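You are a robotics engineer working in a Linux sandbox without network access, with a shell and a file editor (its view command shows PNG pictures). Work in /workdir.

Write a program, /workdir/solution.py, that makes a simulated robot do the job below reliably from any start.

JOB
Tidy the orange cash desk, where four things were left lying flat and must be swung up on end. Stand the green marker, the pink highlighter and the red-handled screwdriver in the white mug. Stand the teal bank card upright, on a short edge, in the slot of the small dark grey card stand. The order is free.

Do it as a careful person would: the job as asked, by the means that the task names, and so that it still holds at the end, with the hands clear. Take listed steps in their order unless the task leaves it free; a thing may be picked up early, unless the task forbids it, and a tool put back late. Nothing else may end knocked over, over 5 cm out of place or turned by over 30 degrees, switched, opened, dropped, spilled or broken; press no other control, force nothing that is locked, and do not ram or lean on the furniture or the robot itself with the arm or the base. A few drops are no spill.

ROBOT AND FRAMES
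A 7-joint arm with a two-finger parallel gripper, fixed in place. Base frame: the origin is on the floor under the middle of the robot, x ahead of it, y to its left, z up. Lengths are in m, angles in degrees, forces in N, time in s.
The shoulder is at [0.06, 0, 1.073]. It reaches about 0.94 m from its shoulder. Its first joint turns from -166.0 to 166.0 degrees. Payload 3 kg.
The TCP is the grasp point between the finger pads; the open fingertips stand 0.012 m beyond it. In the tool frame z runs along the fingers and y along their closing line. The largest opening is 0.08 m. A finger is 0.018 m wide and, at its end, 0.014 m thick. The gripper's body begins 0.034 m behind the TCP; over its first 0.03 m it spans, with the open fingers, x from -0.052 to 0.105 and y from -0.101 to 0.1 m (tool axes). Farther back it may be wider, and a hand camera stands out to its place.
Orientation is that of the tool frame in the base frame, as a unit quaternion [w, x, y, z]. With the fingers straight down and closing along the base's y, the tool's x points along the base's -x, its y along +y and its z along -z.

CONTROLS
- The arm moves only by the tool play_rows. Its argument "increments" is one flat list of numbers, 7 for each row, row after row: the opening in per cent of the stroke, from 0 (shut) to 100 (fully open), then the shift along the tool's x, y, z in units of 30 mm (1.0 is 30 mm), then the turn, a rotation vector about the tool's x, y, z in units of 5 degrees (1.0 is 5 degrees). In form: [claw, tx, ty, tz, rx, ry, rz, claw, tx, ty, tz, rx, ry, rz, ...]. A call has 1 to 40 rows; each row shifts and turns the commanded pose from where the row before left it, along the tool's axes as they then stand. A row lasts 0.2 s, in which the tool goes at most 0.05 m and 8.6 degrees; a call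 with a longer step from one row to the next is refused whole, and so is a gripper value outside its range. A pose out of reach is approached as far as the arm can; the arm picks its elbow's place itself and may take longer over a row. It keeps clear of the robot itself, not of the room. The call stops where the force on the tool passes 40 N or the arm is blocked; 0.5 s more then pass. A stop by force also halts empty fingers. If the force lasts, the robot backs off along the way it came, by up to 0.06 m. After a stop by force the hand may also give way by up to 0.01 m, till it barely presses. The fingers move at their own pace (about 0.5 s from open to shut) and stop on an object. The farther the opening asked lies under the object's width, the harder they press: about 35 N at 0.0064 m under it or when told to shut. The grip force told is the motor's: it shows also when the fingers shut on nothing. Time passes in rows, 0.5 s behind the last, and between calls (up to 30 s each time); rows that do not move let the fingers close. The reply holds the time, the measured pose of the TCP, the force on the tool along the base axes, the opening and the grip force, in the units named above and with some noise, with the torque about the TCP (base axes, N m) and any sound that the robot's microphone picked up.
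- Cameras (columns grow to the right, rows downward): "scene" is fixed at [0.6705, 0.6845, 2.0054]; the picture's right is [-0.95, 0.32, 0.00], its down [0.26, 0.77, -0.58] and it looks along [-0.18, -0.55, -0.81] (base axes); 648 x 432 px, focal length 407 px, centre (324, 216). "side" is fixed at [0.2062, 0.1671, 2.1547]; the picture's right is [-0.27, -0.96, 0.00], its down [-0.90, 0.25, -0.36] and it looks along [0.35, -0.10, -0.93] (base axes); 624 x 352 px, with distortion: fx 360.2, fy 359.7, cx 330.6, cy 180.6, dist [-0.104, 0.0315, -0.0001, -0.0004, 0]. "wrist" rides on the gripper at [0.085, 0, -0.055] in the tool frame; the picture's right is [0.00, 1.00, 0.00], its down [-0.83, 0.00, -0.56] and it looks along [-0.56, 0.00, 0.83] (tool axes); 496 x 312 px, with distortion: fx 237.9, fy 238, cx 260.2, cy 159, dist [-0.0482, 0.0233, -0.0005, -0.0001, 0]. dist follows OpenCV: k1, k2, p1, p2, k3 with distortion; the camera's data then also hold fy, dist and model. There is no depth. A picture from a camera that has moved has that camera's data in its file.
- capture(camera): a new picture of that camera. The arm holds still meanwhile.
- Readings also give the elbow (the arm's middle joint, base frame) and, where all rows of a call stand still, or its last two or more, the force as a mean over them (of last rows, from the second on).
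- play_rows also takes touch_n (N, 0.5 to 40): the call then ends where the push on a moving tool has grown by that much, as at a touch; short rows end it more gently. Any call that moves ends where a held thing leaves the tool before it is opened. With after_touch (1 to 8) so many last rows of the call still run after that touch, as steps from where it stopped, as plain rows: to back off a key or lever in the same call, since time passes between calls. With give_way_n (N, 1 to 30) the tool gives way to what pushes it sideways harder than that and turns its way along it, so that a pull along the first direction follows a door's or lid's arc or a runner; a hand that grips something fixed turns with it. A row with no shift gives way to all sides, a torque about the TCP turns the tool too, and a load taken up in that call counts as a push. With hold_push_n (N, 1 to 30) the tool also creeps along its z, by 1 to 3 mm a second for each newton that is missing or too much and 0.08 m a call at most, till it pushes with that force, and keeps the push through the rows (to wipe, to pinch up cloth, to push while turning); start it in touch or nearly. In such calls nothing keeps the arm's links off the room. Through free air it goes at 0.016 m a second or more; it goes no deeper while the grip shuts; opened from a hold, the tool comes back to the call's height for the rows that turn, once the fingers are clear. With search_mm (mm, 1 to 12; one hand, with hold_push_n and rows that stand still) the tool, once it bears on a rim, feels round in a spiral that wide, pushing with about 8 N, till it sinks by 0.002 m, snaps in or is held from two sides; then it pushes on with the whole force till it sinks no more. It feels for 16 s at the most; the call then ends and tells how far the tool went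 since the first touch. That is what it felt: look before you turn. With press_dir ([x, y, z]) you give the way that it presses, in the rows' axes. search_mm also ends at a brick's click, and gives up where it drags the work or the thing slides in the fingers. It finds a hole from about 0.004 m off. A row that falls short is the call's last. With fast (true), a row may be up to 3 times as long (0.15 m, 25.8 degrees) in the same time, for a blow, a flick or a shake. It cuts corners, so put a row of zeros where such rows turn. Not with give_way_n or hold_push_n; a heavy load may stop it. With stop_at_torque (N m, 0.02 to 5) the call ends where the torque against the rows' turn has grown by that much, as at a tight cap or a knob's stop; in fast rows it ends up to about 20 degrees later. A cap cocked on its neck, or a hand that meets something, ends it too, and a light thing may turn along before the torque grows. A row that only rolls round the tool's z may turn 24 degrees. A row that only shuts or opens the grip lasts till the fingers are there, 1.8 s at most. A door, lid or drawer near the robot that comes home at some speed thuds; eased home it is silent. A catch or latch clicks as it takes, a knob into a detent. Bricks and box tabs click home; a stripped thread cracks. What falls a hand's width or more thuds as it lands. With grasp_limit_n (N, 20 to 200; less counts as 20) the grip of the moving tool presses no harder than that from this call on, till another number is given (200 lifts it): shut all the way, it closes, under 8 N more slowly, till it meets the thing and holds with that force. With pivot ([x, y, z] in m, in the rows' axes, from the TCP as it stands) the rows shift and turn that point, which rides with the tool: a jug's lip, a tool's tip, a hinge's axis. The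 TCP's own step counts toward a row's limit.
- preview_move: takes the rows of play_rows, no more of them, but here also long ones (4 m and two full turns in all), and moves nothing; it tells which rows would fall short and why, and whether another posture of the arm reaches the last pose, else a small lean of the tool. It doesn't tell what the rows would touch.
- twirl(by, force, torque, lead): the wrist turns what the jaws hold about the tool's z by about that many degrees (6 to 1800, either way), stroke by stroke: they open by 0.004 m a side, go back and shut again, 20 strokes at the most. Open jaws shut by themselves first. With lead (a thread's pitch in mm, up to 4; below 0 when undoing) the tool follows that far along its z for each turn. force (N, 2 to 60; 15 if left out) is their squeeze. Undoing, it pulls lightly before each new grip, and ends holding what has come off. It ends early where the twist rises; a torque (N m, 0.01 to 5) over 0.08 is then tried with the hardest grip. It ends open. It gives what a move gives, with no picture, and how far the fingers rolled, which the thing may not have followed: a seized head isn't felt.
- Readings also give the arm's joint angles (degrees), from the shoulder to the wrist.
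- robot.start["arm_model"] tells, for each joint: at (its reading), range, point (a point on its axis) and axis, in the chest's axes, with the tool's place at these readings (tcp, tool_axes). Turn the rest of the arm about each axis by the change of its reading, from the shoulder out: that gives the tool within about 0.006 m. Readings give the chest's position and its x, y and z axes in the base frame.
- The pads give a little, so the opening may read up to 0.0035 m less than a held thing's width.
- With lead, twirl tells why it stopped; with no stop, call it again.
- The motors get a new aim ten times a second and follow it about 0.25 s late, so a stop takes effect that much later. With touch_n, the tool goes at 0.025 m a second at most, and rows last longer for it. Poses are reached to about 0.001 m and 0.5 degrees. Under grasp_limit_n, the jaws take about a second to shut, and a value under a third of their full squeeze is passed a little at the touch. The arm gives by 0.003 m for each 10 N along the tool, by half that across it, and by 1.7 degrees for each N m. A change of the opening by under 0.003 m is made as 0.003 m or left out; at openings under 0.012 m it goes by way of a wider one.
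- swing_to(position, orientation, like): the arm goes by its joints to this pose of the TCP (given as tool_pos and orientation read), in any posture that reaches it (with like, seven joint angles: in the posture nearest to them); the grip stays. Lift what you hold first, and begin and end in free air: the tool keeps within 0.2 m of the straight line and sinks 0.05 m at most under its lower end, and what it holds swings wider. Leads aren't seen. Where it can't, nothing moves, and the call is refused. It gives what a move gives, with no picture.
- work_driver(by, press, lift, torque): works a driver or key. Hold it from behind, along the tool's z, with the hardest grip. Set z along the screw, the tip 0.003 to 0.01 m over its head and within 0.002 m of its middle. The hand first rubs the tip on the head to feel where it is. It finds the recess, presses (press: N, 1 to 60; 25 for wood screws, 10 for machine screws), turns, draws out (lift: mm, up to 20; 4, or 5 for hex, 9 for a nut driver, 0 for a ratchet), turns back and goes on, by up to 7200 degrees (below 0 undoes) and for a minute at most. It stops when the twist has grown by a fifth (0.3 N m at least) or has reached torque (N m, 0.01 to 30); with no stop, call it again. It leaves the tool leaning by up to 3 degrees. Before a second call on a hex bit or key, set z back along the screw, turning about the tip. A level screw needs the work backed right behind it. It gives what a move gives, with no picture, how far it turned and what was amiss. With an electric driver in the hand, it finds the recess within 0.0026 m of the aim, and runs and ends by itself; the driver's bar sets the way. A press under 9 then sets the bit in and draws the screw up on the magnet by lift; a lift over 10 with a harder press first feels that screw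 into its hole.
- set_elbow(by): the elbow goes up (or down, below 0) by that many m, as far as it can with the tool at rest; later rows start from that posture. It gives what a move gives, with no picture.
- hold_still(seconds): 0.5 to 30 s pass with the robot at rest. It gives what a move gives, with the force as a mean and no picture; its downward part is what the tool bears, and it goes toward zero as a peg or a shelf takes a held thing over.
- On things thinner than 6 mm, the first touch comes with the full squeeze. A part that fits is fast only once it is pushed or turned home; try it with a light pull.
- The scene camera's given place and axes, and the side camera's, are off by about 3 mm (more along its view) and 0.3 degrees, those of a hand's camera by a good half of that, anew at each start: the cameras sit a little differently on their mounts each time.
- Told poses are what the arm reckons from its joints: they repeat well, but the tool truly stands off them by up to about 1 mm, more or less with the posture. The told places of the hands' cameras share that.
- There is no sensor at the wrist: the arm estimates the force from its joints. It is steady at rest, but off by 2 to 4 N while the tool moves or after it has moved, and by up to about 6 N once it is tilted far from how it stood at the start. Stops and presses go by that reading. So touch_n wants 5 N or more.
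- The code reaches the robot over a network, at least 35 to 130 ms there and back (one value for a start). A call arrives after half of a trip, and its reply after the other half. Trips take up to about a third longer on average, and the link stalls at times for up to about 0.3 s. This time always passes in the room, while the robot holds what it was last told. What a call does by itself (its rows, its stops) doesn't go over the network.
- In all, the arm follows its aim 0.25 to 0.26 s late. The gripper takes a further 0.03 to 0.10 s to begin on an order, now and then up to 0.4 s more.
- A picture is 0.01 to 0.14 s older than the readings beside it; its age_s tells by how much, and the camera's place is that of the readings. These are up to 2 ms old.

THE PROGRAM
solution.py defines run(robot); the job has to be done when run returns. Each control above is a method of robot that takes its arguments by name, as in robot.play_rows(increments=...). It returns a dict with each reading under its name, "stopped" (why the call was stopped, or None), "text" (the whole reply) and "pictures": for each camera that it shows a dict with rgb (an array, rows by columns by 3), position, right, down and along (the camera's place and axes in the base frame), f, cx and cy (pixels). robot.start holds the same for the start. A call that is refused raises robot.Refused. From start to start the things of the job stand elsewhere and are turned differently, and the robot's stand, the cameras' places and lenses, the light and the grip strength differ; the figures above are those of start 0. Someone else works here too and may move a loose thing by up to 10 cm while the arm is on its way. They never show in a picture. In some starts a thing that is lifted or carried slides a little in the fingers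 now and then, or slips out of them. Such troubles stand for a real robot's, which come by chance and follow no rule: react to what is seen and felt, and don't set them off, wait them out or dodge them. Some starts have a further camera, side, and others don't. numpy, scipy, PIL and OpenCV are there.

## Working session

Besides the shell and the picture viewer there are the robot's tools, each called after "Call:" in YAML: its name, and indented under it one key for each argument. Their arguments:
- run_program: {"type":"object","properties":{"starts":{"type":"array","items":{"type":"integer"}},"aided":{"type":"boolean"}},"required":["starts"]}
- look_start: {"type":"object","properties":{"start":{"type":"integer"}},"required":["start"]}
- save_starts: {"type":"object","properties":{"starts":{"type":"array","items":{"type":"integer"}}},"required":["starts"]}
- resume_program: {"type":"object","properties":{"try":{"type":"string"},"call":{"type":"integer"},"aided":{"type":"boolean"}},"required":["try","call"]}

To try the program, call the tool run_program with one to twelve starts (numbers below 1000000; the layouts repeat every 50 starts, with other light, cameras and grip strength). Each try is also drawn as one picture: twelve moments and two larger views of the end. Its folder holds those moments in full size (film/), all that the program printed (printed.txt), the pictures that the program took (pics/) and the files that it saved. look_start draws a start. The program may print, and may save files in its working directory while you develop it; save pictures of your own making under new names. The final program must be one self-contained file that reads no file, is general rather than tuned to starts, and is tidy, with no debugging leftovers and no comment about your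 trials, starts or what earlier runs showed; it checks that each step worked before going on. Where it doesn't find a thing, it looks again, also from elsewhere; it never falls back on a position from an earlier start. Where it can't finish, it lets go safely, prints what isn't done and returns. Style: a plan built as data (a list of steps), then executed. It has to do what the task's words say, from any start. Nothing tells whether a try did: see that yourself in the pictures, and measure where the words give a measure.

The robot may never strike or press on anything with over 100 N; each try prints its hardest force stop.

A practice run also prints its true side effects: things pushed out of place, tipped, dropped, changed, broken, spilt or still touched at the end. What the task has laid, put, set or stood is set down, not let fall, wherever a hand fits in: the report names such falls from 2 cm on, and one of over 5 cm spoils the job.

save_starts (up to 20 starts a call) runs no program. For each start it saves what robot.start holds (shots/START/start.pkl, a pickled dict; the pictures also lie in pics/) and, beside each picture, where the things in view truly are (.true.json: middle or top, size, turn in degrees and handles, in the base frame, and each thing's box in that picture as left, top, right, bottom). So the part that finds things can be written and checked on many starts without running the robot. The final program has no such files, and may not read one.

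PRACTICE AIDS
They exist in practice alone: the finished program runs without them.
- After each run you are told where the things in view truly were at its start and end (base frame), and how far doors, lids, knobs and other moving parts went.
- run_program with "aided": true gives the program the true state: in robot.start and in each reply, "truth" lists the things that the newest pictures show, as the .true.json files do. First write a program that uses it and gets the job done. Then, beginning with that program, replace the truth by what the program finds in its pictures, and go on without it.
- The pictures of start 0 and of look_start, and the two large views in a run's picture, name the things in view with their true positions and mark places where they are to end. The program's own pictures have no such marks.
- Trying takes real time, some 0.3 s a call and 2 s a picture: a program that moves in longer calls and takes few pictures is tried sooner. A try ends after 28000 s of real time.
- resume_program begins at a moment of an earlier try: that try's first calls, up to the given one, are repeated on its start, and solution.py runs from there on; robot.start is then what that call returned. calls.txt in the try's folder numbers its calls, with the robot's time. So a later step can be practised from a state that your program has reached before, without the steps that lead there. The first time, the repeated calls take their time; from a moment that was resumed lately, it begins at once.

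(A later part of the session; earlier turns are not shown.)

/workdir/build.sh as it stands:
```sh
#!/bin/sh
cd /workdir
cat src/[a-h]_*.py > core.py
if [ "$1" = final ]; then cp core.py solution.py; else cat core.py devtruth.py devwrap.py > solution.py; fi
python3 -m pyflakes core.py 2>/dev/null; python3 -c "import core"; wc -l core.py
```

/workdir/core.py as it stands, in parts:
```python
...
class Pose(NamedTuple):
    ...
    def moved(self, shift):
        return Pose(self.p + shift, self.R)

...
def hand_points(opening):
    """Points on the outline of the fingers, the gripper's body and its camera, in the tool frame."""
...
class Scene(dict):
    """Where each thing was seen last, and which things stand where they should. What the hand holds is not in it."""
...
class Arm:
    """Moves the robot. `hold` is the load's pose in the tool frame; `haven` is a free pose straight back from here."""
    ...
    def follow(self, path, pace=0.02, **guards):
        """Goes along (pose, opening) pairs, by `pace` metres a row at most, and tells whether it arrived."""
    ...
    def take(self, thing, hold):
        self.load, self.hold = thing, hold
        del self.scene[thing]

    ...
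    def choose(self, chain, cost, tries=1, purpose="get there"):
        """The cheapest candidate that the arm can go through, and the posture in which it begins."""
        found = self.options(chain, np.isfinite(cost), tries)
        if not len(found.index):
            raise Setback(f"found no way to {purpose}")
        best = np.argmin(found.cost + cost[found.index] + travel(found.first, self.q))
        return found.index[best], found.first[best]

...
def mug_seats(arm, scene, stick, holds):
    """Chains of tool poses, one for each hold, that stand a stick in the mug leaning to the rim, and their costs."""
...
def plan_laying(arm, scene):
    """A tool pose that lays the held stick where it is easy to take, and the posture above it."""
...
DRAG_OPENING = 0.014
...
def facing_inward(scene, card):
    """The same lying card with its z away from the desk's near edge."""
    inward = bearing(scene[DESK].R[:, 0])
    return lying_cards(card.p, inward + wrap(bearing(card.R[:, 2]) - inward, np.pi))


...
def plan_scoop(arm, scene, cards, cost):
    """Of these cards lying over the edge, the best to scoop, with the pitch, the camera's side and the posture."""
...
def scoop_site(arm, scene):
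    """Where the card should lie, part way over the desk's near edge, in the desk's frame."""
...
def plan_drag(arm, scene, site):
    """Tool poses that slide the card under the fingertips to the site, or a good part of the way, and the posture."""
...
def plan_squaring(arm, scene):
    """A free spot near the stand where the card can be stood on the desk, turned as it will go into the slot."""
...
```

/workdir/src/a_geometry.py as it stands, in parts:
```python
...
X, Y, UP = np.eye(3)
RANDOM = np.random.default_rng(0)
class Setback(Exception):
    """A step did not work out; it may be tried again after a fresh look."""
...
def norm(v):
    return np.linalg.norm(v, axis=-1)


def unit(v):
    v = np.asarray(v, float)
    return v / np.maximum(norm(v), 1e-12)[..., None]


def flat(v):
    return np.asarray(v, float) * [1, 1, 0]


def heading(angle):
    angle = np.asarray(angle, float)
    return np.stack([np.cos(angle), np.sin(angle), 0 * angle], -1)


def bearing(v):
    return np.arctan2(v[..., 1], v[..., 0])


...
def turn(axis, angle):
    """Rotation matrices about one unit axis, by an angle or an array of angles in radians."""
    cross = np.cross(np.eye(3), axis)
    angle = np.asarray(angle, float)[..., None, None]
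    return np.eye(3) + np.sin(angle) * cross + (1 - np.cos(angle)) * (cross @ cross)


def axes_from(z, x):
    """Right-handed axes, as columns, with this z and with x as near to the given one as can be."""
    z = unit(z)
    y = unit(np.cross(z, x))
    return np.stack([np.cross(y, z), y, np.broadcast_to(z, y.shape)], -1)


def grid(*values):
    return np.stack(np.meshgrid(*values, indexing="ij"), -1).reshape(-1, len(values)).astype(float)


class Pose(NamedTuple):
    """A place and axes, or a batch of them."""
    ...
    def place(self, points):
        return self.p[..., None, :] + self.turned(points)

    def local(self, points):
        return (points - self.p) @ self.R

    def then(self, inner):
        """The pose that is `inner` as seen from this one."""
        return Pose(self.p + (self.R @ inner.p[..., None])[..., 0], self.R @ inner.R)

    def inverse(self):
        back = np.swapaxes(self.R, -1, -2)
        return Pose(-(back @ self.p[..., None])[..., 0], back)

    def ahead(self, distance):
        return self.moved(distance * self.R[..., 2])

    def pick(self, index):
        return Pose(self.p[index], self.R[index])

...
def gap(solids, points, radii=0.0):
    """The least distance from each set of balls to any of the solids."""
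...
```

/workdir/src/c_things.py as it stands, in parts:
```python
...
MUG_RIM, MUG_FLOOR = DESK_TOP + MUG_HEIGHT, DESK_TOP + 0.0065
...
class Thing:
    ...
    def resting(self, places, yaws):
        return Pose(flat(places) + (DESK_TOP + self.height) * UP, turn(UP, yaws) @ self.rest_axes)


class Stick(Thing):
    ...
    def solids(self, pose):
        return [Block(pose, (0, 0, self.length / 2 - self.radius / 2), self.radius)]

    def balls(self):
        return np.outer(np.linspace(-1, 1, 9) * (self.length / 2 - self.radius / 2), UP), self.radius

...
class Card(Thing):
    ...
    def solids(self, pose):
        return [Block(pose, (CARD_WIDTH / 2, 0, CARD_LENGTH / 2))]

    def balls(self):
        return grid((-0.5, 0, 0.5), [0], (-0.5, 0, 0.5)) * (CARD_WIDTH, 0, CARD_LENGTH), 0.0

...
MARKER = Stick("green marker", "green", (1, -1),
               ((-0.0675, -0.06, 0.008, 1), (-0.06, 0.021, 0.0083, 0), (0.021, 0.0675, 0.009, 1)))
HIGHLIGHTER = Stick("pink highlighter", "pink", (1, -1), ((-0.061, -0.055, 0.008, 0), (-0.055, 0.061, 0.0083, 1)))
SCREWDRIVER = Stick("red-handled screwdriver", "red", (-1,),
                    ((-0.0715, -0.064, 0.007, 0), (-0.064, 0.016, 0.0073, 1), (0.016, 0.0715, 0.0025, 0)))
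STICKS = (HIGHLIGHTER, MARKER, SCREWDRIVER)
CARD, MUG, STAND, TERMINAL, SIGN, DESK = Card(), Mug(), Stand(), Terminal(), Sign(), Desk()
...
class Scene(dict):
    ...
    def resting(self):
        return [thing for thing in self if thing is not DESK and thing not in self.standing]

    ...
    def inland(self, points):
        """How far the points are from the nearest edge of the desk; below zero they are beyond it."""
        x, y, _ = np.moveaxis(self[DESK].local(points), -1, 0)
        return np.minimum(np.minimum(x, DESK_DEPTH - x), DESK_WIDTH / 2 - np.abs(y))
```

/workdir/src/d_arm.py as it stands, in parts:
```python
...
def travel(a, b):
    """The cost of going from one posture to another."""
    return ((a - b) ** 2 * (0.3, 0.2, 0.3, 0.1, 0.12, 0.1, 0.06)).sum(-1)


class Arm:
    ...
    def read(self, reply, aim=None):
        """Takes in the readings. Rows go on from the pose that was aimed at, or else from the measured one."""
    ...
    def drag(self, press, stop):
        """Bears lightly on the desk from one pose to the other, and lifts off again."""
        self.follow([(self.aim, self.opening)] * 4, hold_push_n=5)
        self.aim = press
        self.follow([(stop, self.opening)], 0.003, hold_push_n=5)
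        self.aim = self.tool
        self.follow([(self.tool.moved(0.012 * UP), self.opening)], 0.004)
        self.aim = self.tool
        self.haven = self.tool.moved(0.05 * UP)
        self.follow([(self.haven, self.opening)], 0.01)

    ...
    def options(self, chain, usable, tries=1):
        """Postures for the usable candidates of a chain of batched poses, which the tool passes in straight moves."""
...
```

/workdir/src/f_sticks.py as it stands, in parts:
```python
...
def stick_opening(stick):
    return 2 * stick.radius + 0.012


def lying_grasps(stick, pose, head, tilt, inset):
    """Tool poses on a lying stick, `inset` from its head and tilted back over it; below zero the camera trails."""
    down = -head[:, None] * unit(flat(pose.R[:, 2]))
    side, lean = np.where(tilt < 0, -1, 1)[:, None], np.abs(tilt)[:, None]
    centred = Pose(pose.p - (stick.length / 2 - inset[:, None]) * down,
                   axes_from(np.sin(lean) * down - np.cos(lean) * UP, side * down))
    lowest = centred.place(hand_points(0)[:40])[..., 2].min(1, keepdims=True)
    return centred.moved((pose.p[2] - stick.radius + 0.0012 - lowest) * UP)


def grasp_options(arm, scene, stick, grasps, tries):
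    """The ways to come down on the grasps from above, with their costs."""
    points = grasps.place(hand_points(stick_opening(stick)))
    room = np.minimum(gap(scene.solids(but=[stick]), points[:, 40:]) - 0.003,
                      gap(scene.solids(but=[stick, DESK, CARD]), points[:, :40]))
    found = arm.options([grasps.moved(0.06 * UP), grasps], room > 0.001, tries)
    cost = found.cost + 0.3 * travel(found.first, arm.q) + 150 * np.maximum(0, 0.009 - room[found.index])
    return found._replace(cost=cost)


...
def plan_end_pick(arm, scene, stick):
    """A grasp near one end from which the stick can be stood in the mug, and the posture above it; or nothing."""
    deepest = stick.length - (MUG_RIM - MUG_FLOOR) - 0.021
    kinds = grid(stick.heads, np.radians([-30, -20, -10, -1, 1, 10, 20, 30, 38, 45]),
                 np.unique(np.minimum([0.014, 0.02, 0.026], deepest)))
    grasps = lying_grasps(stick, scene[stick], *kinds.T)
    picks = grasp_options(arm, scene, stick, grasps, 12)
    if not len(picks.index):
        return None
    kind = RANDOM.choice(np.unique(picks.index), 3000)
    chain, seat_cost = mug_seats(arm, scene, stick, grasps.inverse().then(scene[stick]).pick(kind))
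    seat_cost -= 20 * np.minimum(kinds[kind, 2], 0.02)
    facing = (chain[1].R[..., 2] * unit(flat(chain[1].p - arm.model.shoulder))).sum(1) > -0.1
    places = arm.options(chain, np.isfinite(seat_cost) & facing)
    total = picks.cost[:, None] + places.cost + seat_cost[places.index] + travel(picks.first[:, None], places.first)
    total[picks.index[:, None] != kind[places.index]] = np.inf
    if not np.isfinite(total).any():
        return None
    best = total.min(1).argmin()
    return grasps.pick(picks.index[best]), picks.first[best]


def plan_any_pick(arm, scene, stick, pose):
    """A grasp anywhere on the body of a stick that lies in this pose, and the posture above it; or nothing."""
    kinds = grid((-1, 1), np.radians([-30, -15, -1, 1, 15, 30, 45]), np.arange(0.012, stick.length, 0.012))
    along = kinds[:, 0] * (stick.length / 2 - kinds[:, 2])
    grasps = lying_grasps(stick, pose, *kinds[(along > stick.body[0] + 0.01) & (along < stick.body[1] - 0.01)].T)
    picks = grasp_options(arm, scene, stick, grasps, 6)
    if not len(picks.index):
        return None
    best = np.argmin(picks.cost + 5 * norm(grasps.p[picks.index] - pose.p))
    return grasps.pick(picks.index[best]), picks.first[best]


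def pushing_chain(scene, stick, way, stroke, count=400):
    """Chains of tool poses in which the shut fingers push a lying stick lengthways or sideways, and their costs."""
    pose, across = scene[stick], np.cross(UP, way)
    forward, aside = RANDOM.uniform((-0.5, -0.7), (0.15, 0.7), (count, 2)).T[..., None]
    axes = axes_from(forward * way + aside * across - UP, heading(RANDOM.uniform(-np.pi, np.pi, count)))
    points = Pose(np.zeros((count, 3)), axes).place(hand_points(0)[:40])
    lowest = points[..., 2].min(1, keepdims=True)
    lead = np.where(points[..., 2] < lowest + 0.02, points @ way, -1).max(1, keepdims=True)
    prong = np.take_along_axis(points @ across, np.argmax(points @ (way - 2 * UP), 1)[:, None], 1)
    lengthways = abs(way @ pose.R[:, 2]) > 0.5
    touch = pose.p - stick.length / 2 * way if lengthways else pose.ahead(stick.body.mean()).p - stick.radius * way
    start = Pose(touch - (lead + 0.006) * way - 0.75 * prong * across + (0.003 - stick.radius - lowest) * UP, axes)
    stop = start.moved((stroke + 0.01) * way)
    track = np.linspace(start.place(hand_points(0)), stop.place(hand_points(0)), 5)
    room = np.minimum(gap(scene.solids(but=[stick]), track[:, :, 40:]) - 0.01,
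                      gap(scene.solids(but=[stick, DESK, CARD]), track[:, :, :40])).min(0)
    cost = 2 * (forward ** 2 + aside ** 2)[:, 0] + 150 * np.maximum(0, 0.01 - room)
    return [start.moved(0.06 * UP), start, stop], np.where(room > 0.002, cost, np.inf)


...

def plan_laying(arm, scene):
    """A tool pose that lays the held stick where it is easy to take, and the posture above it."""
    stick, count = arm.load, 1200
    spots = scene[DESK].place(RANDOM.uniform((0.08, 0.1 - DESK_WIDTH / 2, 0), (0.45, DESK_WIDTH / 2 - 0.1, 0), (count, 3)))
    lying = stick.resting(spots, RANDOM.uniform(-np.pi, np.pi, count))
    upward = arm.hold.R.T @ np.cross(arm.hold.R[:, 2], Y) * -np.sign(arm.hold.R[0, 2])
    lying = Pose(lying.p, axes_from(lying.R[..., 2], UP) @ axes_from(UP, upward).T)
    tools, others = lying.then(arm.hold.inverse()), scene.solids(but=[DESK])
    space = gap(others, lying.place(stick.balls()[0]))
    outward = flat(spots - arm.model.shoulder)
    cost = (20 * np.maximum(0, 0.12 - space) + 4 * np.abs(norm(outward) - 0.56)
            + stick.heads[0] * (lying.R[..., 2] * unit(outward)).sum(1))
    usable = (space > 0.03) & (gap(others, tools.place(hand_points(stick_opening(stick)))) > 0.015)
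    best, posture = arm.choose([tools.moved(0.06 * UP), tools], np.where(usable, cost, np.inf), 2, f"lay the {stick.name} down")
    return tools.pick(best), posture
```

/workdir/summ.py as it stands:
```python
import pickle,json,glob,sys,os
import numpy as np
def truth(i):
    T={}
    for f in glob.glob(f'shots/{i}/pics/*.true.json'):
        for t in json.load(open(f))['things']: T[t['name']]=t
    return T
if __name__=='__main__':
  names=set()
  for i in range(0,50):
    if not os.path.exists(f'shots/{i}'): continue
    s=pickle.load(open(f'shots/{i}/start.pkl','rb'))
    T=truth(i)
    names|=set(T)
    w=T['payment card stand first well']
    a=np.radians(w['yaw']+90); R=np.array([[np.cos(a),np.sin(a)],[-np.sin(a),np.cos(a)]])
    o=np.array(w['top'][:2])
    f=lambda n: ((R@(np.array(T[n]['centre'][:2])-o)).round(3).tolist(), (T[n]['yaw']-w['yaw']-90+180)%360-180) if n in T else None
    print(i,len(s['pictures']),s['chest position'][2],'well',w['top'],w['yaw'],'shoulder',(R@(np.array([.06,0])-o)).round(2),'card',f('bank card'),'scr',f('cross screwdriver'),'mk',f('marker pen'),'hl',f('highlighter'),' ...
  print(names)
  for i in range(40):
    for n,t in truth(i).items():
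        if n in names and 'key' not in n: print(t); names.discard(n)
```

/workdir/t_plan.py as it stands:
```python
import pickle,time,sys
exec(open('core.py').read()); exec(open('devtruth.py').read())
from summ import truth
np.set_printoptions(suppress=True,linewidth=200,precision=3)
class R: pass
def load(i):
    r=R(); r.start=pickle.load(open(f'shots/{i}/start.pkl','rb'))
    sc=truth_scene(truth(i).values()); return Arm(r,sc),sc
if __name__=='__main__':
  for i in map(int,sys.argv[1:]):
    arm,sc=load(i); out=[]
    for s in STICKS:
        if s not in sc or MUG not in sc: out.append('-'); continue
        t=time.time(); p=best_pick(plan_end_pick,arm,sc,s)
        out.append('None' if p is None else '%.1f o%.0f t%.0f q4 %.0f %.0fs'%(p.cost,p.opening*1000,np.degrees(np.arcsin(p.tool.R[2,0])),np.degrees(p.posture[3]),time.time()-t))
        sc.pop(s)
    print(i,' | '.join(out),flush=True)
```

Call:
resume_program:
  try: "017_start16"
  call: 143

```text
start 16: the program ran to its end; ended at 274 s after 11 calls; force stops 0; side effects: bank card is still touched; picture: runs/019_start16/film.png
truly, at the start (base frame, m): marker pen middle [0.513, 0.277, 1.119], turned 110.0 degrees; mug middle [0.805, 0.392, 1.157], turned -41.0 degrees; highlighter middle [0.814, 0.204, 1.118], turned -104.0 degrees; cross screwdriver middle [0.609, 0.145, 1.117], turned -90.0 degrees; bank card middle [0.437, 0.385, 1.11], turned -90.0 degrees; payment card stand first well top [0.5, -0.105, 1.122], turned -90.0 degrees; card terminal clear key middle [0.447, 0.071, 1.153], slid to -0.0 (shut 0.0, open 0.003); card terminal seven key middle [0.473, 0.071, 1.153], slid to -0.0 (shut 0.0, open 0.003); card terminal zero key middle [0.447, 0.045, 1.153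], slid to -0.0 (shut 0.0, open 0.003)
truly, at the end (base frame, m): marker pen middle [0.797, 0.382, 1.184], turned -84.0 degrees; mug middle [0.805, 0.392, 1.157], turned -41.0 degrees; highlighter middle [0.784, 0.424, 1.178], turned 135.0 degrees; cross screwdriver middle [0.77, 0.407, 1.186], turned 149.0 degrees; bank card middle [0.431, 0.382, 1.11], turned -90.0 degrees; payment card stand first well top [0.5, -0.105, 1.122], turned -90.0 degrees; card terminal clear key middle [0.447, 0.071, 1.153], slid to -0.0 (shut 0.0, open 0.003); card terminal seven key middle [0.473, 0.071, 1.153], slid to -0.0 (shut 0.0, open 0.003); card terminal four key middle [0.499, 0.071, 1.153], slid to -0.0 (shut 0.0, open 0.003); camera box middle [0.271, 0.503, 0.865], turned 1.0 degrees; card terminal one key middle [0.525, 0.071, 1.153], slid to -0.0 (shut 0.0, open 0.003); card terminal zero key middle [0.447, 0.045, 1.153], slid to -0.0 (shut 0.0, open 0.003); card terminal eight key middle [0.473, 0.045, 1.153], slid to -0.0 (shut 0.0, open 0.003); card terminal five key middle [0.499, 0.045, 1.153], slid to -0.0 (shut 0.0, open 0.003); card terminal two key middle [0.525, 0.045, 1.153], slid to -0.0 (shut 0.0, open 0.003); card terminal middle [0.53, 0.045, 1.141], turned -90.0 degrees
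truly, parts that move: card terminal clear key slides from 0 (shut) to 3 (open) mm: -0 at the start, -0 to -0 on the way, -0 at the end; card terminal seven key slides from 0 (shut) to 3 (open) mm: -0 at the start, -0 to -0 on the way, -0 at the end; card terminal zero key slides from 0 (shut) to 3 (open) mm: -0 at the start, -0 to -0 on the way, -0 at the end; card terminal four key slides from 0 (shut) to 3 (open) mm: -0 at the start, -0 to -0 on the way, -0 at the end; card terminal one key slides from 0 (shut) to 3 (open) mm: -0 at the start, -0 to -0 on the way, -0 at the end; card terminal eight key slides from 0 (shut) to 3 (open) mm: -0 at the start, -0 to -0 on the way, -0 at the end; card terminal five key slides from 0 (shut) to 3 (open) mm: -0 at the start, -0 to -0 on the way, -0 at the end; card terminal two key slides from 0 (shut) to 3 (open) mm: -0 at the start, -0 to -0 on the way, -0 at the end
 [0.435, 0.3868, 1.1238] [0.4, -1.3, 6.0] 265.4
 [0.435, 0.3869, 1.1238] [0.3, -1.3, 5.9] 266.4
 [0.435, 0.3869, 1.1238] [0.4, -1.2, 5.9] 267.4
 [0.4342, 0.3866, 1.1239] [2.9, -0.5, 4.4] 268.2
 [0.4335, 0.3863, 1.1239] [3.1, -0.2, 4.2] 269.1
 [0.4321, 0.3856, 1.1237] [3.4, 0.2, 4.7] 269.9
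 [0.4318, 0.3852, 1.1237] [3.0, 1.0, 4.6] 270.7
 [0.4302, 0.3842, 1.1239] [3.2, 0.4, 3.6] 271.5
 [0.4293, 0.3838, 1.1237] [3.6, -0.3, 3.6] 272.3
 [0.4289, 0.3833, 1.1237] [2.4, 0.2, 3.2] 273.1
 [0.4281, 0.383, 1.1238] [3.0, 0.1, 3.0] 273.9
```

```bash
cd /workdir && grep -h "passed its limit" runs/*/out.txt runs/*/printed.txt | cut -c1-150 | sort | uniq | head; cat > e7.py <<'EOF'


def run(robot):
    np.set_printoptions(suppress=True,precision=4)
    arm=Arm(robot,Scene()); arm.opening=DRAG_OPENING
    class Rb:
        def play_rows(s,**k):
            r=robot.play_rows(**k); print((r['stopped'] or '')[:70],r['tool_pos'],r['wrist_force'],r['time_s']); return r
    arm.robot=Rb(); d=np.array([-0.00087,-0.0005,0])
    arm.follow([(arm.aim.moved(12*d),arm.opening)],0.003)
    for i in range(6):
        arm.aim=arm.tool
        arm.follow([(arm.aim,arm.opening)]*4,hold_push_n=5)
        arm.follow([(arm.aim.moved(-12*d*(-1)**i),arm.opening)],0.003,hold_push_n=5)
EOF
cat core.py e7.py > solution.py
```

```text
    [stop] play_rows stopped in row 2: the force on the tool passed its limit at 40 N (the readings are from af [0.4348, 0.3869, 1.1241] [0.9, -0.9, -
    [stop] play_rows stopped in row 2: the force on the tool passed its limit at 40 N (the readings are from af [0.5022, 0.4328, 1.1237] [-2.0, -0.9, 
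go [0.407  0.385  1.1205] err mm [10.7  0.3  3.2] deg [0.   0.11 0.  ] F [1.5, 0.2, -0.7] w 0.0135 q [ 43.5  -5.7   3.5 117.3   0.5  68.5  46.8] t 53.
go [0.407  0.385  1.1205] err mm [11.9  1.4  3. ] deg [0.   0.11 0.  ] F [1.2, -1.4, 0.5] w 0.0135 q [ 46.7  -5.4   0.4 117.1   0.1  68.4  47. ] t 94.
go [0.4187 0.256  1.1135] err mm [ 0.3  0.  24.1] deg [-0.18 -0.11 -0.04] F [-2.0, -1.1, 5.1] w 0.0258 q [ 33.6 -35.8   6.3 154.2 -45.7  33.4 -17.4] t
go [0.4587 0.256  1.1135] err mm [-30.3   1.3  24.2] deg [-1.34 -0.3  -0.31] F [-4.9, -3.6, 6.1] w 0.0258 q [ 33.6 -34.    5.2 152.8 -44.9  32.9 -19.2
go [0.46   0.256  1.1314] err mm [-12.5   1.8   6.4] deg [-1.01 -0.06 -0.15] F [-3.8, -2.2, 3.9] w 0.0258 q [ 31.9 -30.8   5.  150.6 -46.3  31.4 -18.9
stopped in row 2: the force on the tool passed its limit at 40 N (the readings are from after the stop); the commanded pose is now the measured one [0
```

Call:
resume_program:
  try: "017_start16"
  call: 143

```text
start 16: the program ran to its end; ended at 284 s after 13 calls; force stops 0; side effects: bank card is still touched; picture: runs/020_start16/film.png
truly, at the start (base frame, m): marker pen middle [0.513, 0.277, 1.119], turned 110.0 degrees; mug middle [0.805, 0.392, 1.157], turned -41.0 degrees; highlighter middle [0.814, 0.204, 1.118], turned -104.0 degrees; cross screwdriver middle [0.609, 0.145, 1.117], turned -90.0 degrees; bank card middle [0.437, 0.385, 1.11], turned -90.0 degrees; payment card stand first well top [0.5, -0.105, 1.122], turned -90.0 degrees; card terminal clear key middle [0.447, 0.071, 1.153], slid to -0.0 (shut 0.0, open 0.003); card terminal seven key middle [0.473, 0.071, 1.153], slid to -0.0 (shut 0.0, open 0.003); card terminal zero key middle [0.447, 0.045, 1.153],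 slid to -0.0 (shut 0.0, open 0.003)
truly, at the end (base frame, m): marker pen middle [0.797, 0.382, 1.184], turned -84.0 degrees; mug middle [0.805, 0.392, 1.157], turned -41.0 degrees; highlighter middle [0.784, 0.424, 1.178], turned 135.0 degrees; cross screwdriver middle [0.77, 0.407, 1.186], turned 149.0 degrees; bank card middle [0.428, 0.38, 1.11], turned -90.0 degrees; payment card stand first well top [0.5, -0.105, 1.122], turned -90.0 degrees; card terminal clear key middle [0.447, 0.071, 1.153], slid to -0.0 (shut 0.0, open 0.003); card terminal seven key middle [0.473, 0.071, 1.153], slid to -0.0 (shut 0.0, open 0.003); card terminal four key middle [0.499, 0.071, 1.153], slid to -0.0 (shut 0.0, open 0.003); camera box middle [0.271, 0.503, 0.865], turned 1.0 degrees; card terminal one key middle [0.525, 0.071, 1.153], slid to -0.0 (shut 0.0, open 0.003); card terminal zero key middle [0.447, 0.045, 1.153], slid to -0.0 (shut 0.0, open 0.003); card terminal eight key middle [0.473, 0.045, 1.153], slid to -0.0 (shut 0.0, open 0.003); card terminal five key middle [0.499, 0.045, 1.153], slid to -0.0 (shut 0.0, open 0.003); card terminal two key middle [0.525, 0.045, 1.153], slid to -0.0 (shut 0.0, open 0.003); card terminal middle [0.53, 0.045, 1.141], turned -90.0 degrees
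truly, parts that move: card terminal clear key slides from 0 (shut) to 3 (open) mm: -0 at the start, -0 to -0 on the way, -0 at the end; card terminal seven key slides from 0 (shut) to 3 (open) mm: -0 at the start, -0 to -0 on the way, -0 at the end; card terminal zero key slides from 0 (shut) to 3 (open) mm: -0 at the start, -0 to -0 on the way, -0 at the end; card terminal four key slides from 0 (shut) to 3 (open) mm: -0 at the start, -0 to -0 on the way, -0 at the end; card terminal one key slides from 0 (shut) to 3 (open) mm: -0 at the start, -0 to -0 on the way, -0 at the end; card terminal eight key slides from 0 (shut) to 3 (open) mm: -0 at the start, -0 to -0 on the way, -0 at the end; card terminal five key slides from 0 (shut) to 3 (open) mm: -0 at the start, -0 to -0 on the way, -0 at the end; card terminal two key slides from 0 (shut) to 3 (open) mm: -0 at the start, -0 to -0 on the way, -0 at the end
 [0.4246, 0.3807, 1.1237] [3.2, 2.0, 4.2] 266.0
 [0.4246, 0.3807, 1.1237] [2.7, 1.6, 4.5] 267.5
 [0.4347, 0.3871, 1.1236] [-1.4, -0.5, 4.4] 269.1
 [0.4348, 0.3871, 1.1235] [-1.1, -0.9, 4.8] 270.5
 [0.4252, 0.3812, 1.1237] [4.3, 1.5, 3.8] 272.1
 [0.4245, 0.3809, 1.1237] [4.0, 1.4, 3.9] 273.5
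 [0.4343, 0.3866, 1.1237] [-1.0, -2.6, 4.6] 275.2
 [0.4345, 0.3867, 1.1237] [-0.7, -1.8, 4.4] 276.6
 [0.4246, 0.3805, 1.1237] [4.4, 0.1, 4.8] 278.2
 [0.4246, 0.3804, 1.1237] [3.7, -0.3, 4.9] 279.6
 [0.4339, 0.3868, 1.1237] [-2.3, -1.8, 5.0] 281.2
 [0.4341, 0.3868, 1.1237] [-1.7, -1.2, 4.6] 282.6
 [0.4251, 0.3813, 1.1236] [5.0, 0.2, 4.8] 284.2
```

```bash
cd /workdir && cat > e7.py <<'EOF'


def run(robot):
    np.set_printoptions(suppress=True,precision=4)
    arm=Arm(robot,Scene()); arm.opening=DRAG_OPENING
    class Rb:
        def play_rows(s,**k):
            r=robot.play_rows(**k); print((r['stopped'] or '')[:70],r['tool_pos'],r['wrist_force'],r['time_s']); return r
    arm.robot=Rb(); d=np.array([-0.00087,-0.0005,0])
    arm.follow([(arm.aim,arm.opening)]*4+[(arm.aim.moved(40*d),arm.opening)],0.003,hold_push_n=5)
EOF
cat core.py e7.py > solution.py
```

```text
(no output)
```

Call:
resume_program:
  try: "017_start16"
  call: 143

```text
start 16: the program ran to its end; ended at 269 s after 1 calls; force stops 0; side effects: bank card is still touched; picture: runs/021_start16/film.png
truly, at the start (base frame, m): marker pen middle [0.513, 0.277, 1.119], turned 110.0 degrees; mug middle [0.805, 0.392, 1.157], turned -41.0 degrees; highlighter middle [0.814, 0.204, 1.118], turned -104.0 degrees; cross screwdriver middle [0.609, 0.145, 1.117], turned -90.0 degrees; bank card middle [0.437, 0.385, 1.11], turned -90.0 degrees; payment card stand first well top [0.5, -0.105, 1.122], turned -90.0 degrees; card terminal clear key middle [0.447, 0.071, 1.153], slid to -0.0 (shut 0.0, open 0.003); card terminal seven key middle [0.473, 0.071, 1.153], slid to -0.0 (shut 0.0, open 0.003); card terminal zero key middle [0.447, 0.045, 1.153], slid to -0.0 (shut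 0.0, open 0.003)
truly, at the end (base frame, m): marker pen middle [0.797, 0.382, 1.184], turned -84.0 degrees; mug middle [0.805, 0.392, 1.157], turned -41.0 degrees; highlighter middle [0.784, 0.424, 1.178], turned 135.0 degrees; cross screwdriver middle [0.77, 0.407, 1.186], turned 149.0 degrees; bank card middle [0.402, 0.366, 1.11], turned -90.0 degrees; payment card stand first well top [0.5, -0.105, 1.122], turned -90.0 degrees; card terminal clear key middle [0.447, 0.071, 1.153], slid to -0.0 (shut 0.0, open 0.003); card terminal seven key middle [0.473, 0.071, 1.153], slid to -0.0 (shut 0.0, open 0.003); card terminal four key middle [0.499, 0.071, 1.153], slid to -0.0 (shut 0.0, open 0.003); camera box middle [0.271, 0.503, 0.865], turned 1.0 degrees; card terminal one key middle [0.525, 0.071, 1.153], slid to -0.0 (shut 0.0, open 0.003); card terminal zero key middle [0.447, 0.045, 1.153], slid to -0.0 (shut 0.0, open 0.003); card terminal eight key middle [0.473, 0.045, 1.153], slid to -0.0 (shut 0.0, open 0.003); card terminal five key middle [0.499, 0.045, 1.153], slid to -0.0 (shut 0.0, open 0.003); card terminal two key middle [0.525, 0.045, 1.153], slid to -0.0 (shut 0.0, open 0.003); card terminal middle [0.53, 0.045, 1.141], turned -90.0 degrees
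truly, parts that move: card terminal clear key slides from 0 (shut) to 3 (open) mm: -0 at the start, -0 to -0 on the way, -0 at the end; card terminal seven key slides from 0 (shut) to 3 (open) mm: -0 at the start, -0 to -0 on the way, -0 at the end; card terminal zero key slides from 0 (shut) to 3 (open) mm: -0 at the start, -0 to -0 on the way, -0 at the end; card terminal four key slides from 0 (shut) to 3 (open) mm: -0 at the start, -0 to -0 on the way, -0 at the end; card terminal one key slides from 0 (shut) to 3 (open) mm: -0 at the start, -0 to -0 on the way, -0 at the end; card terminal eight key slides from 0 (shut) to 3 (open) mm: -0 at the start, -0 to -0 on the way, -0 at the end; card terminal five key slides from 0 (shut) to 3 (open) mm: -0 at the start, -0 to -0 on the way, -0 at the end; card terminal two key slides from 0 (shut) to 3 (open) mm: -0 at the start, -0 to -0 on the way, -0 at the end
 [0.3998, 0.3676, 1.1237] [5.0, 2.5, 4.8] 268.6
```

```bash
cd /workdir && grep -h "truly moved" runs/01[3-7]*/out.txt | grep -v "set_down\|push" | cut -c18-120; python3 - <<'EOF'
p='/workdir/src/d_arm.py'; s=open(p).read()
s=s.replace("""        self.follow([(stop, self.opening)], 0.003, hold_push_n=5)
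""","""        self.follow([(pose, self.opening) for pose in (press, press, stop)], 0.002, hold_push_n=5)
""")
open(p,'w').write(s)
p='/workdir/src/f_sticks.py'; s=open(p).read()
old=s[s.index("def lying_grasps"):s.index("def grasp_options")]
new='''def lying_grasps(stick, pose, head, tilt, inset, roll):
    """Tool poses on a lying stick, `inset` from its head, tilted back over it and rolled about it."""
    down = -head[:, None] * unit(flat(pose.R[:, 2]))
    up = unit(UP + np.tan(roll)[:, None] * np.cross(down, UP))
    side, lean = np.where(tilt < 0, -1, 1)[:, None], np.abs(tilt)[:, None]
    centred = Pose(pose.p - (stick.length / 2 - inset[:, None]) * down,
                   axes_from(np.sin(lean) * down - np.cos(lean) * up, side * down))
    lowest = centred.place(hand_points(stick_opening(stick))[:40])[..., 2].min(1, keepdims=True)
    return centred.moved((pose.p[2] - stick.radius + 0.0012 - lowest) * up)


'''
s=s.replace(old,new)
s=s.replace("np.unique(np.minimum([0.014, 0.02, 0.026], deepest)))","np.unique(np.minimum([0.014, 0.02, 0.026], deepest)), [0])")
s=s.replace("""    kinds = grid((-1, 1), np.radians([-30, -15, -1, 1, 15, 30, 45]), np.arange(0.012, stick.length, 0.012))
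    along = kinds[:, 0] * (stick.length / 2 - kinds[:, 2])
    grasps = lying_grasps(stick, pose, *kinds[(along > stick.body[0] + 0.01) & (along < stick.body[1] - 0.01)].T)
""","""    kinds = grid((-1, 1), np.radians([-30, -15, -1, 1, 15, 30, 45]), np.arange(0.012, stick.length, 0.012),
                 np.radians([-6, 0, 6]))
    along = kinds[:, 0] * (stick.length / 2 - kinds[:, 2])
    kinds = kinds[(along > stick.body[0] + 0.01) & (along < stick.body[1] - 0.01)]
    grasps = lying_grasps(stick, pose, *kinds.T)
""")
s=s.replace("    picks = grasp_options(arm, scene, stick, grasps, 6)","    picks = grasp_options(arm, scene, stick, grasps, 4)")
s=s.replace("best = np.argmin(picks.cost + 5 * norm(grasps.p[picks.index] - pose.p))","best = np.argmin(picks.cost + 5 * norm(grasps.p[picks.index] - pose.p) + 6 * np.abs(kinds[picks.index, 3]))")
old=s[s.index("def pushing_chain"):s.index("def plan_laying")]
new='''def pushing_chain(scene, stick, way, stroke):
    """Chains of tool poses in which the shut fingers push a lying stick lengthways or sideways, and their costs."""
    pose, across, count = scene[stick], np.cross(UP, way), 600
    wide = RANDOM.uniform((-0.6, -0.8, -0.8), (0.2, 0.8, 0.8), (count, 3)) * RANDOM.random((count, 1)) ** 0.5
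    forward, aside, skew = wide.T[..., None]
    yaw = bearing(way) + skew[:, 0] + np.pi / 2 * RANDOM.integers(4, size=count)
    axes = axes_from(forward * way + aside * across - UP, heading(yaw))
    points = Pose(np.zeros((count, 3)), axes).place(hand_points(0)[:40])
    lowest = points[..., 2].min(1, keepdims=True)
    front = np.where(points[..., 2] < lowest + 0.016, points @ way, -1)
    lead = front.max(1, keepdims=True)
    prong = np.average(points @ across, 1, np.exp((front - lead) / 0.002))[:, None]
    off_centre = RANDOM.uniform(-1, 1, (count, 1))
    if abs(way @ pose.R[:, 2]) > 0.5:
        touch = pose.p - stick.length / 2 * way + 0.005 * off_centre * across
    else:
        touch = pose.ahead(stick.body.mean()).p - stick.radius * way + 0.015 * off_centre * across
    start = Pose(touch - (lead + 0.004) * way - prong * across + (0.003 - stick.radius - lowest) * UP, axes)
    stop = start.moved((stroke + 0.004) * way)
    track = np.linspace(start.place(hand_points(0)), stop.place(hand_points(0)), 2 + int(stroke / 0.02))
    room = np.minimum(gap(scene.solids(but=[stick]), track[:, :, 40:]) - 0.004,
                      gap(scene.solids(but=[stick, DESK, CARD]), track[:, :, :40])).min(0)
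    cost = 2 * norm(wide) ** 2 + 0.5 * off_centre[:, 0] ** 2 + 150 * np.maximum(0, 0.01 - room)
    return [start.moved(0.06 * UP), start, stop], np.where(room > 0.002, cost, np.inf)


def plan_push(arm, scene, stick):
    """The shortest push that brings a stick to where it can be grasped: the tool's first and last pose, the posture."""
    pose, others = scene[stick], scene.solids(but=[stick, DESK, CARD])
    for stroke, quarter in grid((0.03, 0.05, 0.08, 0.11, 0.15, 0.2), range(4)):
        way = heading(bearing(pose.R[:, 2]) + quarter * np.pi / 2)
        track = pose.place(stick.balls()[0]) + np.linspace(0, stroke + 0.005, 8)[:, None, None] * way
        space = gap(others, track, stick.radius)
        if space.min() < min(space[0], 0.004) - 0.003 or scene.inland(pose.p + stroke * way) < 0.045:
            continue
        chain, cost = pushing_chain(scene, stick, way, stroke)
        found = arm.options(chain, np.isfinite(cost), 2)
        if len(found.index) and plan_any_pick(arm, scene, stick, pose.moved((stroke - 0.007) * way)):
            best = np.argmin(found.cost + cost[found.index] + travel(found.first, arm.q))
            return chain[1].pick(found.index[best]), chain[2].pick(found.index[best]), found.first[best]
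    raise Setback(f"found no way to get at the {stick.name}")


'''
s=s.replace(old,new)
open(p,'w').write(s)
EOF
./build.sh; cat > t_mc2.py <<'EOF'
from t_plan import *
rng=np.random.default_rng(int(sys.argv[1])); C=Counter(); fails=[]
for n in range(int(sys.argv[2])):
    i=rng.integers(40); arm,sc=load(i); k=rng.integers(3); s=STICKS[k]
    if MUG not in sc or s not in sc: continue
    for o in STICKS[:k]:
        out=heading(bearing(sc[MUG].p)+rng.choice([-1,1])); ax=unit(0.2*out+UP)
        sc[o]=Pose(flat(sc[MUG].p)+0.008*out+MUG_FLOOR*UP+o.length/2*ax,axes_from(ax,X)); sc.standing.add(o)
    for _ in range(500):
        pose=sc[s].moved(rng.uniform(0.04,0.1)*heading(rng.uniform(-np.pi,np.pi)))
        if sys.argv[3]=='slip': pose=Pose(pose.p,turn(UP,rng.normal()*0.5)@pose.R)
        g=gap(sc.solids(but=[s,DESK]),pose.place(s.balls()[0]),s.radius)
        if g>(0.015 if sys.argv[3]=='move' else 0) and sc.inland(pose.place(s.balls()[0])).min()>0.01: break
    sc[s]=pose; out=[]; head=f'{i} {s.colour} g{g*1000:.0f} r{norm(flat(pose.p-arm.model.shoulder)):.2f} '+str(sc[DESK].local(pose.p)[:2])
    snap=(int(i),s.name,{k.name:tuple(v) for k,v in sc.items()})
    try:
        for k in range(3):
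            p=plan_end_pick(arm,sc,s)
            if p: out.append('END'); break
            p=plan_any_pick(arm,sc,s,sc[s])
            if p: out.append('any'); break
            else:
                a,b,q=plan_push(arm,sc,s); d=b.p-a.p; sc[s]=sc[s].moved(d-0.004*unit(d)); out.append('push')
        else: out.append('FAIL')
    except Setback as e: out.append('FAIL')
    C[' '.join(out)]+=1
    if 'FAIL' in out: print(head,out,flush=True); fails.append(snap)
print(C); pickle.dump(fails,open(f'v/fails_{sys.argv[3]}.pkl','wb'))
EOF
(timeout 570 python3 t_mc2.py 1 300 move > v/mc_a.txt &); timeout 570 python3 t_mc2.py 2 250 slip > v/mc_b.txt; cat v/mc_a.txt v/mc_b.txt
```

```text
 pink highlighter [0.701, 0.122, 1.118] [0.764, 0.146, 1.118] pick_up pink 16
 red-handled screwdriver [0.609, 0.145, 1.117] [0.529, 0.126, 1.117] pick_up red 48
 green marker [0.659, 0.251, 1.119] [0.718, 0.299, 1.118] pick_up green 30
1651 core.py
17 pink g156 r0.87 [ 0.516 -0.025] ['FAIL']
Counter({'END': 222, 'any': 23, 'push any': 4, 'FAIL': 1})
```

```bash
cd /workdir && sleep 60; cat v/mc_a.txt; grep -h -i "moved\|no longer" runs/00[3-9]*/out.txt runs/01[0-6]*/out.txt 2>/dev/null | cut -c1-150 | head -40; python3 - <<'EOF'
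import sys; sys.path.insert(0,'/workdir')
import os; os.chdir('/workdir')
from t_plan import *
for th in (HIGHLIGHTER,MARKER,SCREWDRIVER,MUG,STAND,CARD):
    r=[]
    for i in range(40):
        arm,sc=load(i)
        if th in sc: r.append(norm(flat(sc[th].p-arm.model.shoulder)))
    print(th.name,np.sort(r).round(2))
EOF
```

```text
Counter({'END': 247, 'any': 47, 'push END': 4, 'push any': 2})
pink highlighter, pick_up: the pink highlighter is no longer where it was
orange desk, survey: it found no way there; nothing moved
pink highlighter, pick_up: the pink highlighter is no longer where it was
pink highlighter, pick_up: the pink highlighter is no longer where it was
green marker, stand_in_mug: it found no way there; nothing moved
teal bank card, check_slot: it found no way there; nothing moved
green marker, stand_in_mug: it found no way there; nothing moved
red-handled screwdriver, pick_up: the red-handled screwdriver is no longer where it was
teal bank card, slide_over_edge: it found no way there; nothing moved
teal bank card, locate: it found no way there; nothing moved
teal bank card, locate: it found no way there; nothing moved
green marker, stand_in_mug: it found no way there; nothing moved
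green marker, stand_in_mug: it found no way there; nothing moved
green marker, stand_in_mug: it found no way there; nothing moved
red-handled screwdriver, pick_up: the red-handled screwdriver is no longer where it was
teal bank card, slide_over_edge: the teal bank card is no longer where it was
green marker, stand_in_mug: it found no way there; nothing moved
    [truly moved] red-handled screwdriver [0.558, 0.102, 1.117] [0.675, 0.103, 1.117] push red 56
teal bank card, slide_over_edge: the teal bank card is no longer where it was
    [truly moved] pink highlighter [0.721, 0.429, 1.118] [0.735, 0.405, 1.119] push pink 13
    [truly moved] pink highlighter [0.735, 0.405, 1.119] [0.747, 0.384, 1.119] push pink 14
    [truly moved] white mug [0.744, 0.285, 1.157] [0.75, 0.274, 1.157] push pink 20
    [truly moved] pink highlighter [0.747, 0.384, 1.119] [0.76, 0.358, 1.119] push pink 20
    [truly moved] white mug [0.75, 0.274, 1.157] [0.756, 0.265, 1.157] push pink 36
    [truly moved] pink highlighter [0.76, 0.358, 1.119] [0.772, 0.336, 1.119] push pink 36
green marker, stand_in_mug: it found no way there; nothing moved
pink highlighter [0.47 0.48 0.52 0.53 0.56 0.56 0.57 0.58 0.59 0.61 0.62 0.63 0.65 0.65 0.65 0.65 0.66 0.67 0.67 0.67 0.67 0.68 0.68 0.68 0.68 0.69 0.69 0.69 0.69 0.7  0.7  0.71 0.75 0.75 0.76 0.78 0.78 0.78 0.79
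 0.79]
green marker [0.35 0.38 0.39 0.41 0.42 0.43 0.43 0.43 0.45 0.45 0.46 0.46 0.46 0.47 0.48 0.48 0.49 0.49 0.51 0.51 0.51 0.52 0.52 0.52 0.52 0.53 0.56 0.61 0.61 0.61 0.62 0.63 0.63 0.63 0.65 0.66 0.67 0.69 0.7
 0.72]
red-handled screwdriver [0.51 0.51 0.51 0.51 0.51 0.51 0.52 0.52 0.52 0.52 0.52 0.52 0.52 0.52 0.53 0.53 0.53 0.54 0.54 0.56 0.56 0.56 0.56 0.56 0.57 0.57 0.57 0.57 0.57 0.57 0.57 0.57 0.57 0.57 0.58 0.61 0.62 0.62 0.62
 0.63]
white mug [0.59 0.63 0.64 0.66 0.67 0.68 0.71 0.72 0.72 0.73 0.73 0.73 0.74 0.74 0.75 0.75 0.76 0.78 0.81 0.81 0.81 0.82 0.83 0.83 0.83 0.83 0.83 0.84 0.84 0.84 0.84 0.84 0.85 0.85 0.85 0.85 0.86 0.87 0.88
 0.89]
card stand [0.39 0.39 0.4  0.4  0.4  0.4  0.42 0.42 0.42 0.42 0.42 0.42 0.42 0.42 0.42 0.44 0.45 0.45 0.45 0.45 0.45 0.45 0.45 0.45 0.45 0.45 0.45 0.45 0.45 0.45 0.47 0.47 0.47 0.47 0.47 0.49 0.5  0.5  0.5
 0.51]
teal bank card [0.45 0.45 0.45 0.45 0.47 0.47 0.47 0.47 0.47 0.47 0.5  0.5  0.5  0.5  0.5  0.51 0.51 0.51 0.51 0.51 0.51 0.51 0.54 0.54 0.54 0.54 0.54 0.54 0.54 0.54 0.54 0.54 0.54 0.54 0.54 0.57 0.58 0.58 0.58
 0.61]
```

```bash
cd /workdir && cat > t_mc3.py <<'EOF'
from t_plan import *
rng=np.random.default_rng(int(sys.argv[1])); C=Counter()
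for n in range(int(sys.argv[2])):
    i=rng.integers(40); arm,sc=load(i)
    if len(sc)<9: continue
    for _ in range(500):
        pose=sc[MUG].moved(rng.uniform(0.05,0.1)*heading(rng.uniform(-np.pi,np.pi)))
        g=gap(sc.solids(but=[MUG,DESK]),pose.place([[0,0,0.01],[0.04,0,0.01]]),0.039)
        if g>0.015 and sc.inland(pose.p)>0.05: break
    sc[MUG]=pose; out=[]; head=f'{i} mug g{g*1000:.0f} r{norm(flat(pose.p-arm.model.shoulder)):.2f} '
    try:
      for s in STICKS:
        for k in range(4):
            p=plan_end_pick(arm,sc,s)
            if p:
                arm.opening=0.0; arm.take(s,p[0].inverse().then(sc[s]))
                chain, cost = mug_seats(arm, sc, s, arm.hold.pick(None).pick([0] * 3000))
                best, posture = arm.choose(chain, cost, 1, 'seat'); sc[s]=chain[1].pick(best).then(arm.hold); sc.standing.add(s); arm.load=None
                out.append('END'); break
            p=plan_any_pick(arm,sc,s,sc[s])
            if p:
                arm.take(s,p[0].inverse().then(sc[s])); t,q=plan_laying(arm,sc); L=t.then(arm.hold); sc[s]=s.resting(L.p,bearing(L.R[:,2])); arm.load=None; out.append('any')
            else:
                a,b,q=plan_push(arm,sc,s); d=b.p-a.p; sc[s]=sc[s].moved(d-0.004*unit(d)); out.append('push')
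        else: out.append('FAIL'); break
    except Setback as e: out.append('FAIL '+str(e))
    print(head,*out,flush=True)
EOF
cat > t_mc4.py <<'EOF'
from t_plan import *
rng=np.random.default_rng(int(sys.argv[1])); C=Counter()
for n in range(int(sys.argv[2])):
    i=rng.integers(40); arm,sc=load(i)
    if len(sc)<9: continue
    for o in STICKS:
        out=heading(rng.uniform(-3,3)); ax=unit(0.2*out+UP)
        sc[o]=Pose(flat(sc[MUG].p)+0.008*out+MUG_FLOOR*UP+o.length/2*ax,axes_from(ax,X)); sc.standing.add(o)
    th=(CARD,STAND,MUG,CARD)[n%4]
    for _ in range(500):
        pose=sc[th].moved(rng.uniform(0.05,0.1)*heading(rng.uniform(-np.pi,np.pi)))
        if n%4==3: pose=CARD.resting(sc[DESK].place(rng.uniform((0.03,-0.42,0),(0.35,0.3,0)))[0],rng.uniform(-3,3))
        pts,rad={CARD:(CARD.balls()[0],0),STAND:(grid((-0.04,0,0.04),(-0.025,0.025),[0.005]),0),MUG:([[0,0,0.01],[0.04,0,0.01]],0.039)}[th]
        g=gap(sc.solids(but=[th,DESK,*STICKS]),pose.place(pts),rad)
        if g>(0.015 if n%4<3 else 0) and sc.inland(pose.place(pts)).min()>rad: break
    if th is MUG:
        for o in STICKS: sc[o]=sc[o].moved(pose.p-sc[MUG].p)
    sc[th]=pose; out=[]; head=f'{i} {n%4} {th.colour} g{g*1000:.0f} r{norm(flat(pose.p-arm.model.shoulder)):.2f} '+str(sc[DESK].local(pose.p)[:2])
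    try:
        site=None; arm.opening=DRAG_OPENING
        for _ in range(8):
            sc[CARD]=facing_inward(sc,sc[CARD]); site=site or scoop_site(arm,sc); goal=sc[DESK].then(site)
            if norm(goal.p-sc[CARD].p)<0.002: break
            a,b,q=plan_drag(arm,sc,goal); sc[CARD]=b.then(a.inverse().then(sc[CARD])); out.append('drag')
        else: out.append('FAIL')
        plan_scoop(arm,sc,sc[CARD].pick(None),np.zeros(1)); arm.take(CARD,Pose(0.04*UP,np.eye(3))); plan_squaring(arm,sc)
    except Setback as e: out.append('FAIL '+str(e))
    print(head,*out,flush=True)
EOF
nohup python3 t_mc3.py 1 80 > v/mc3.txt 2>&1 &
nohup python3 t_mc4.py 1 200 > v/mc4.txt 2>&1 &
sleep 1; echo ok
```

```text
ok
```

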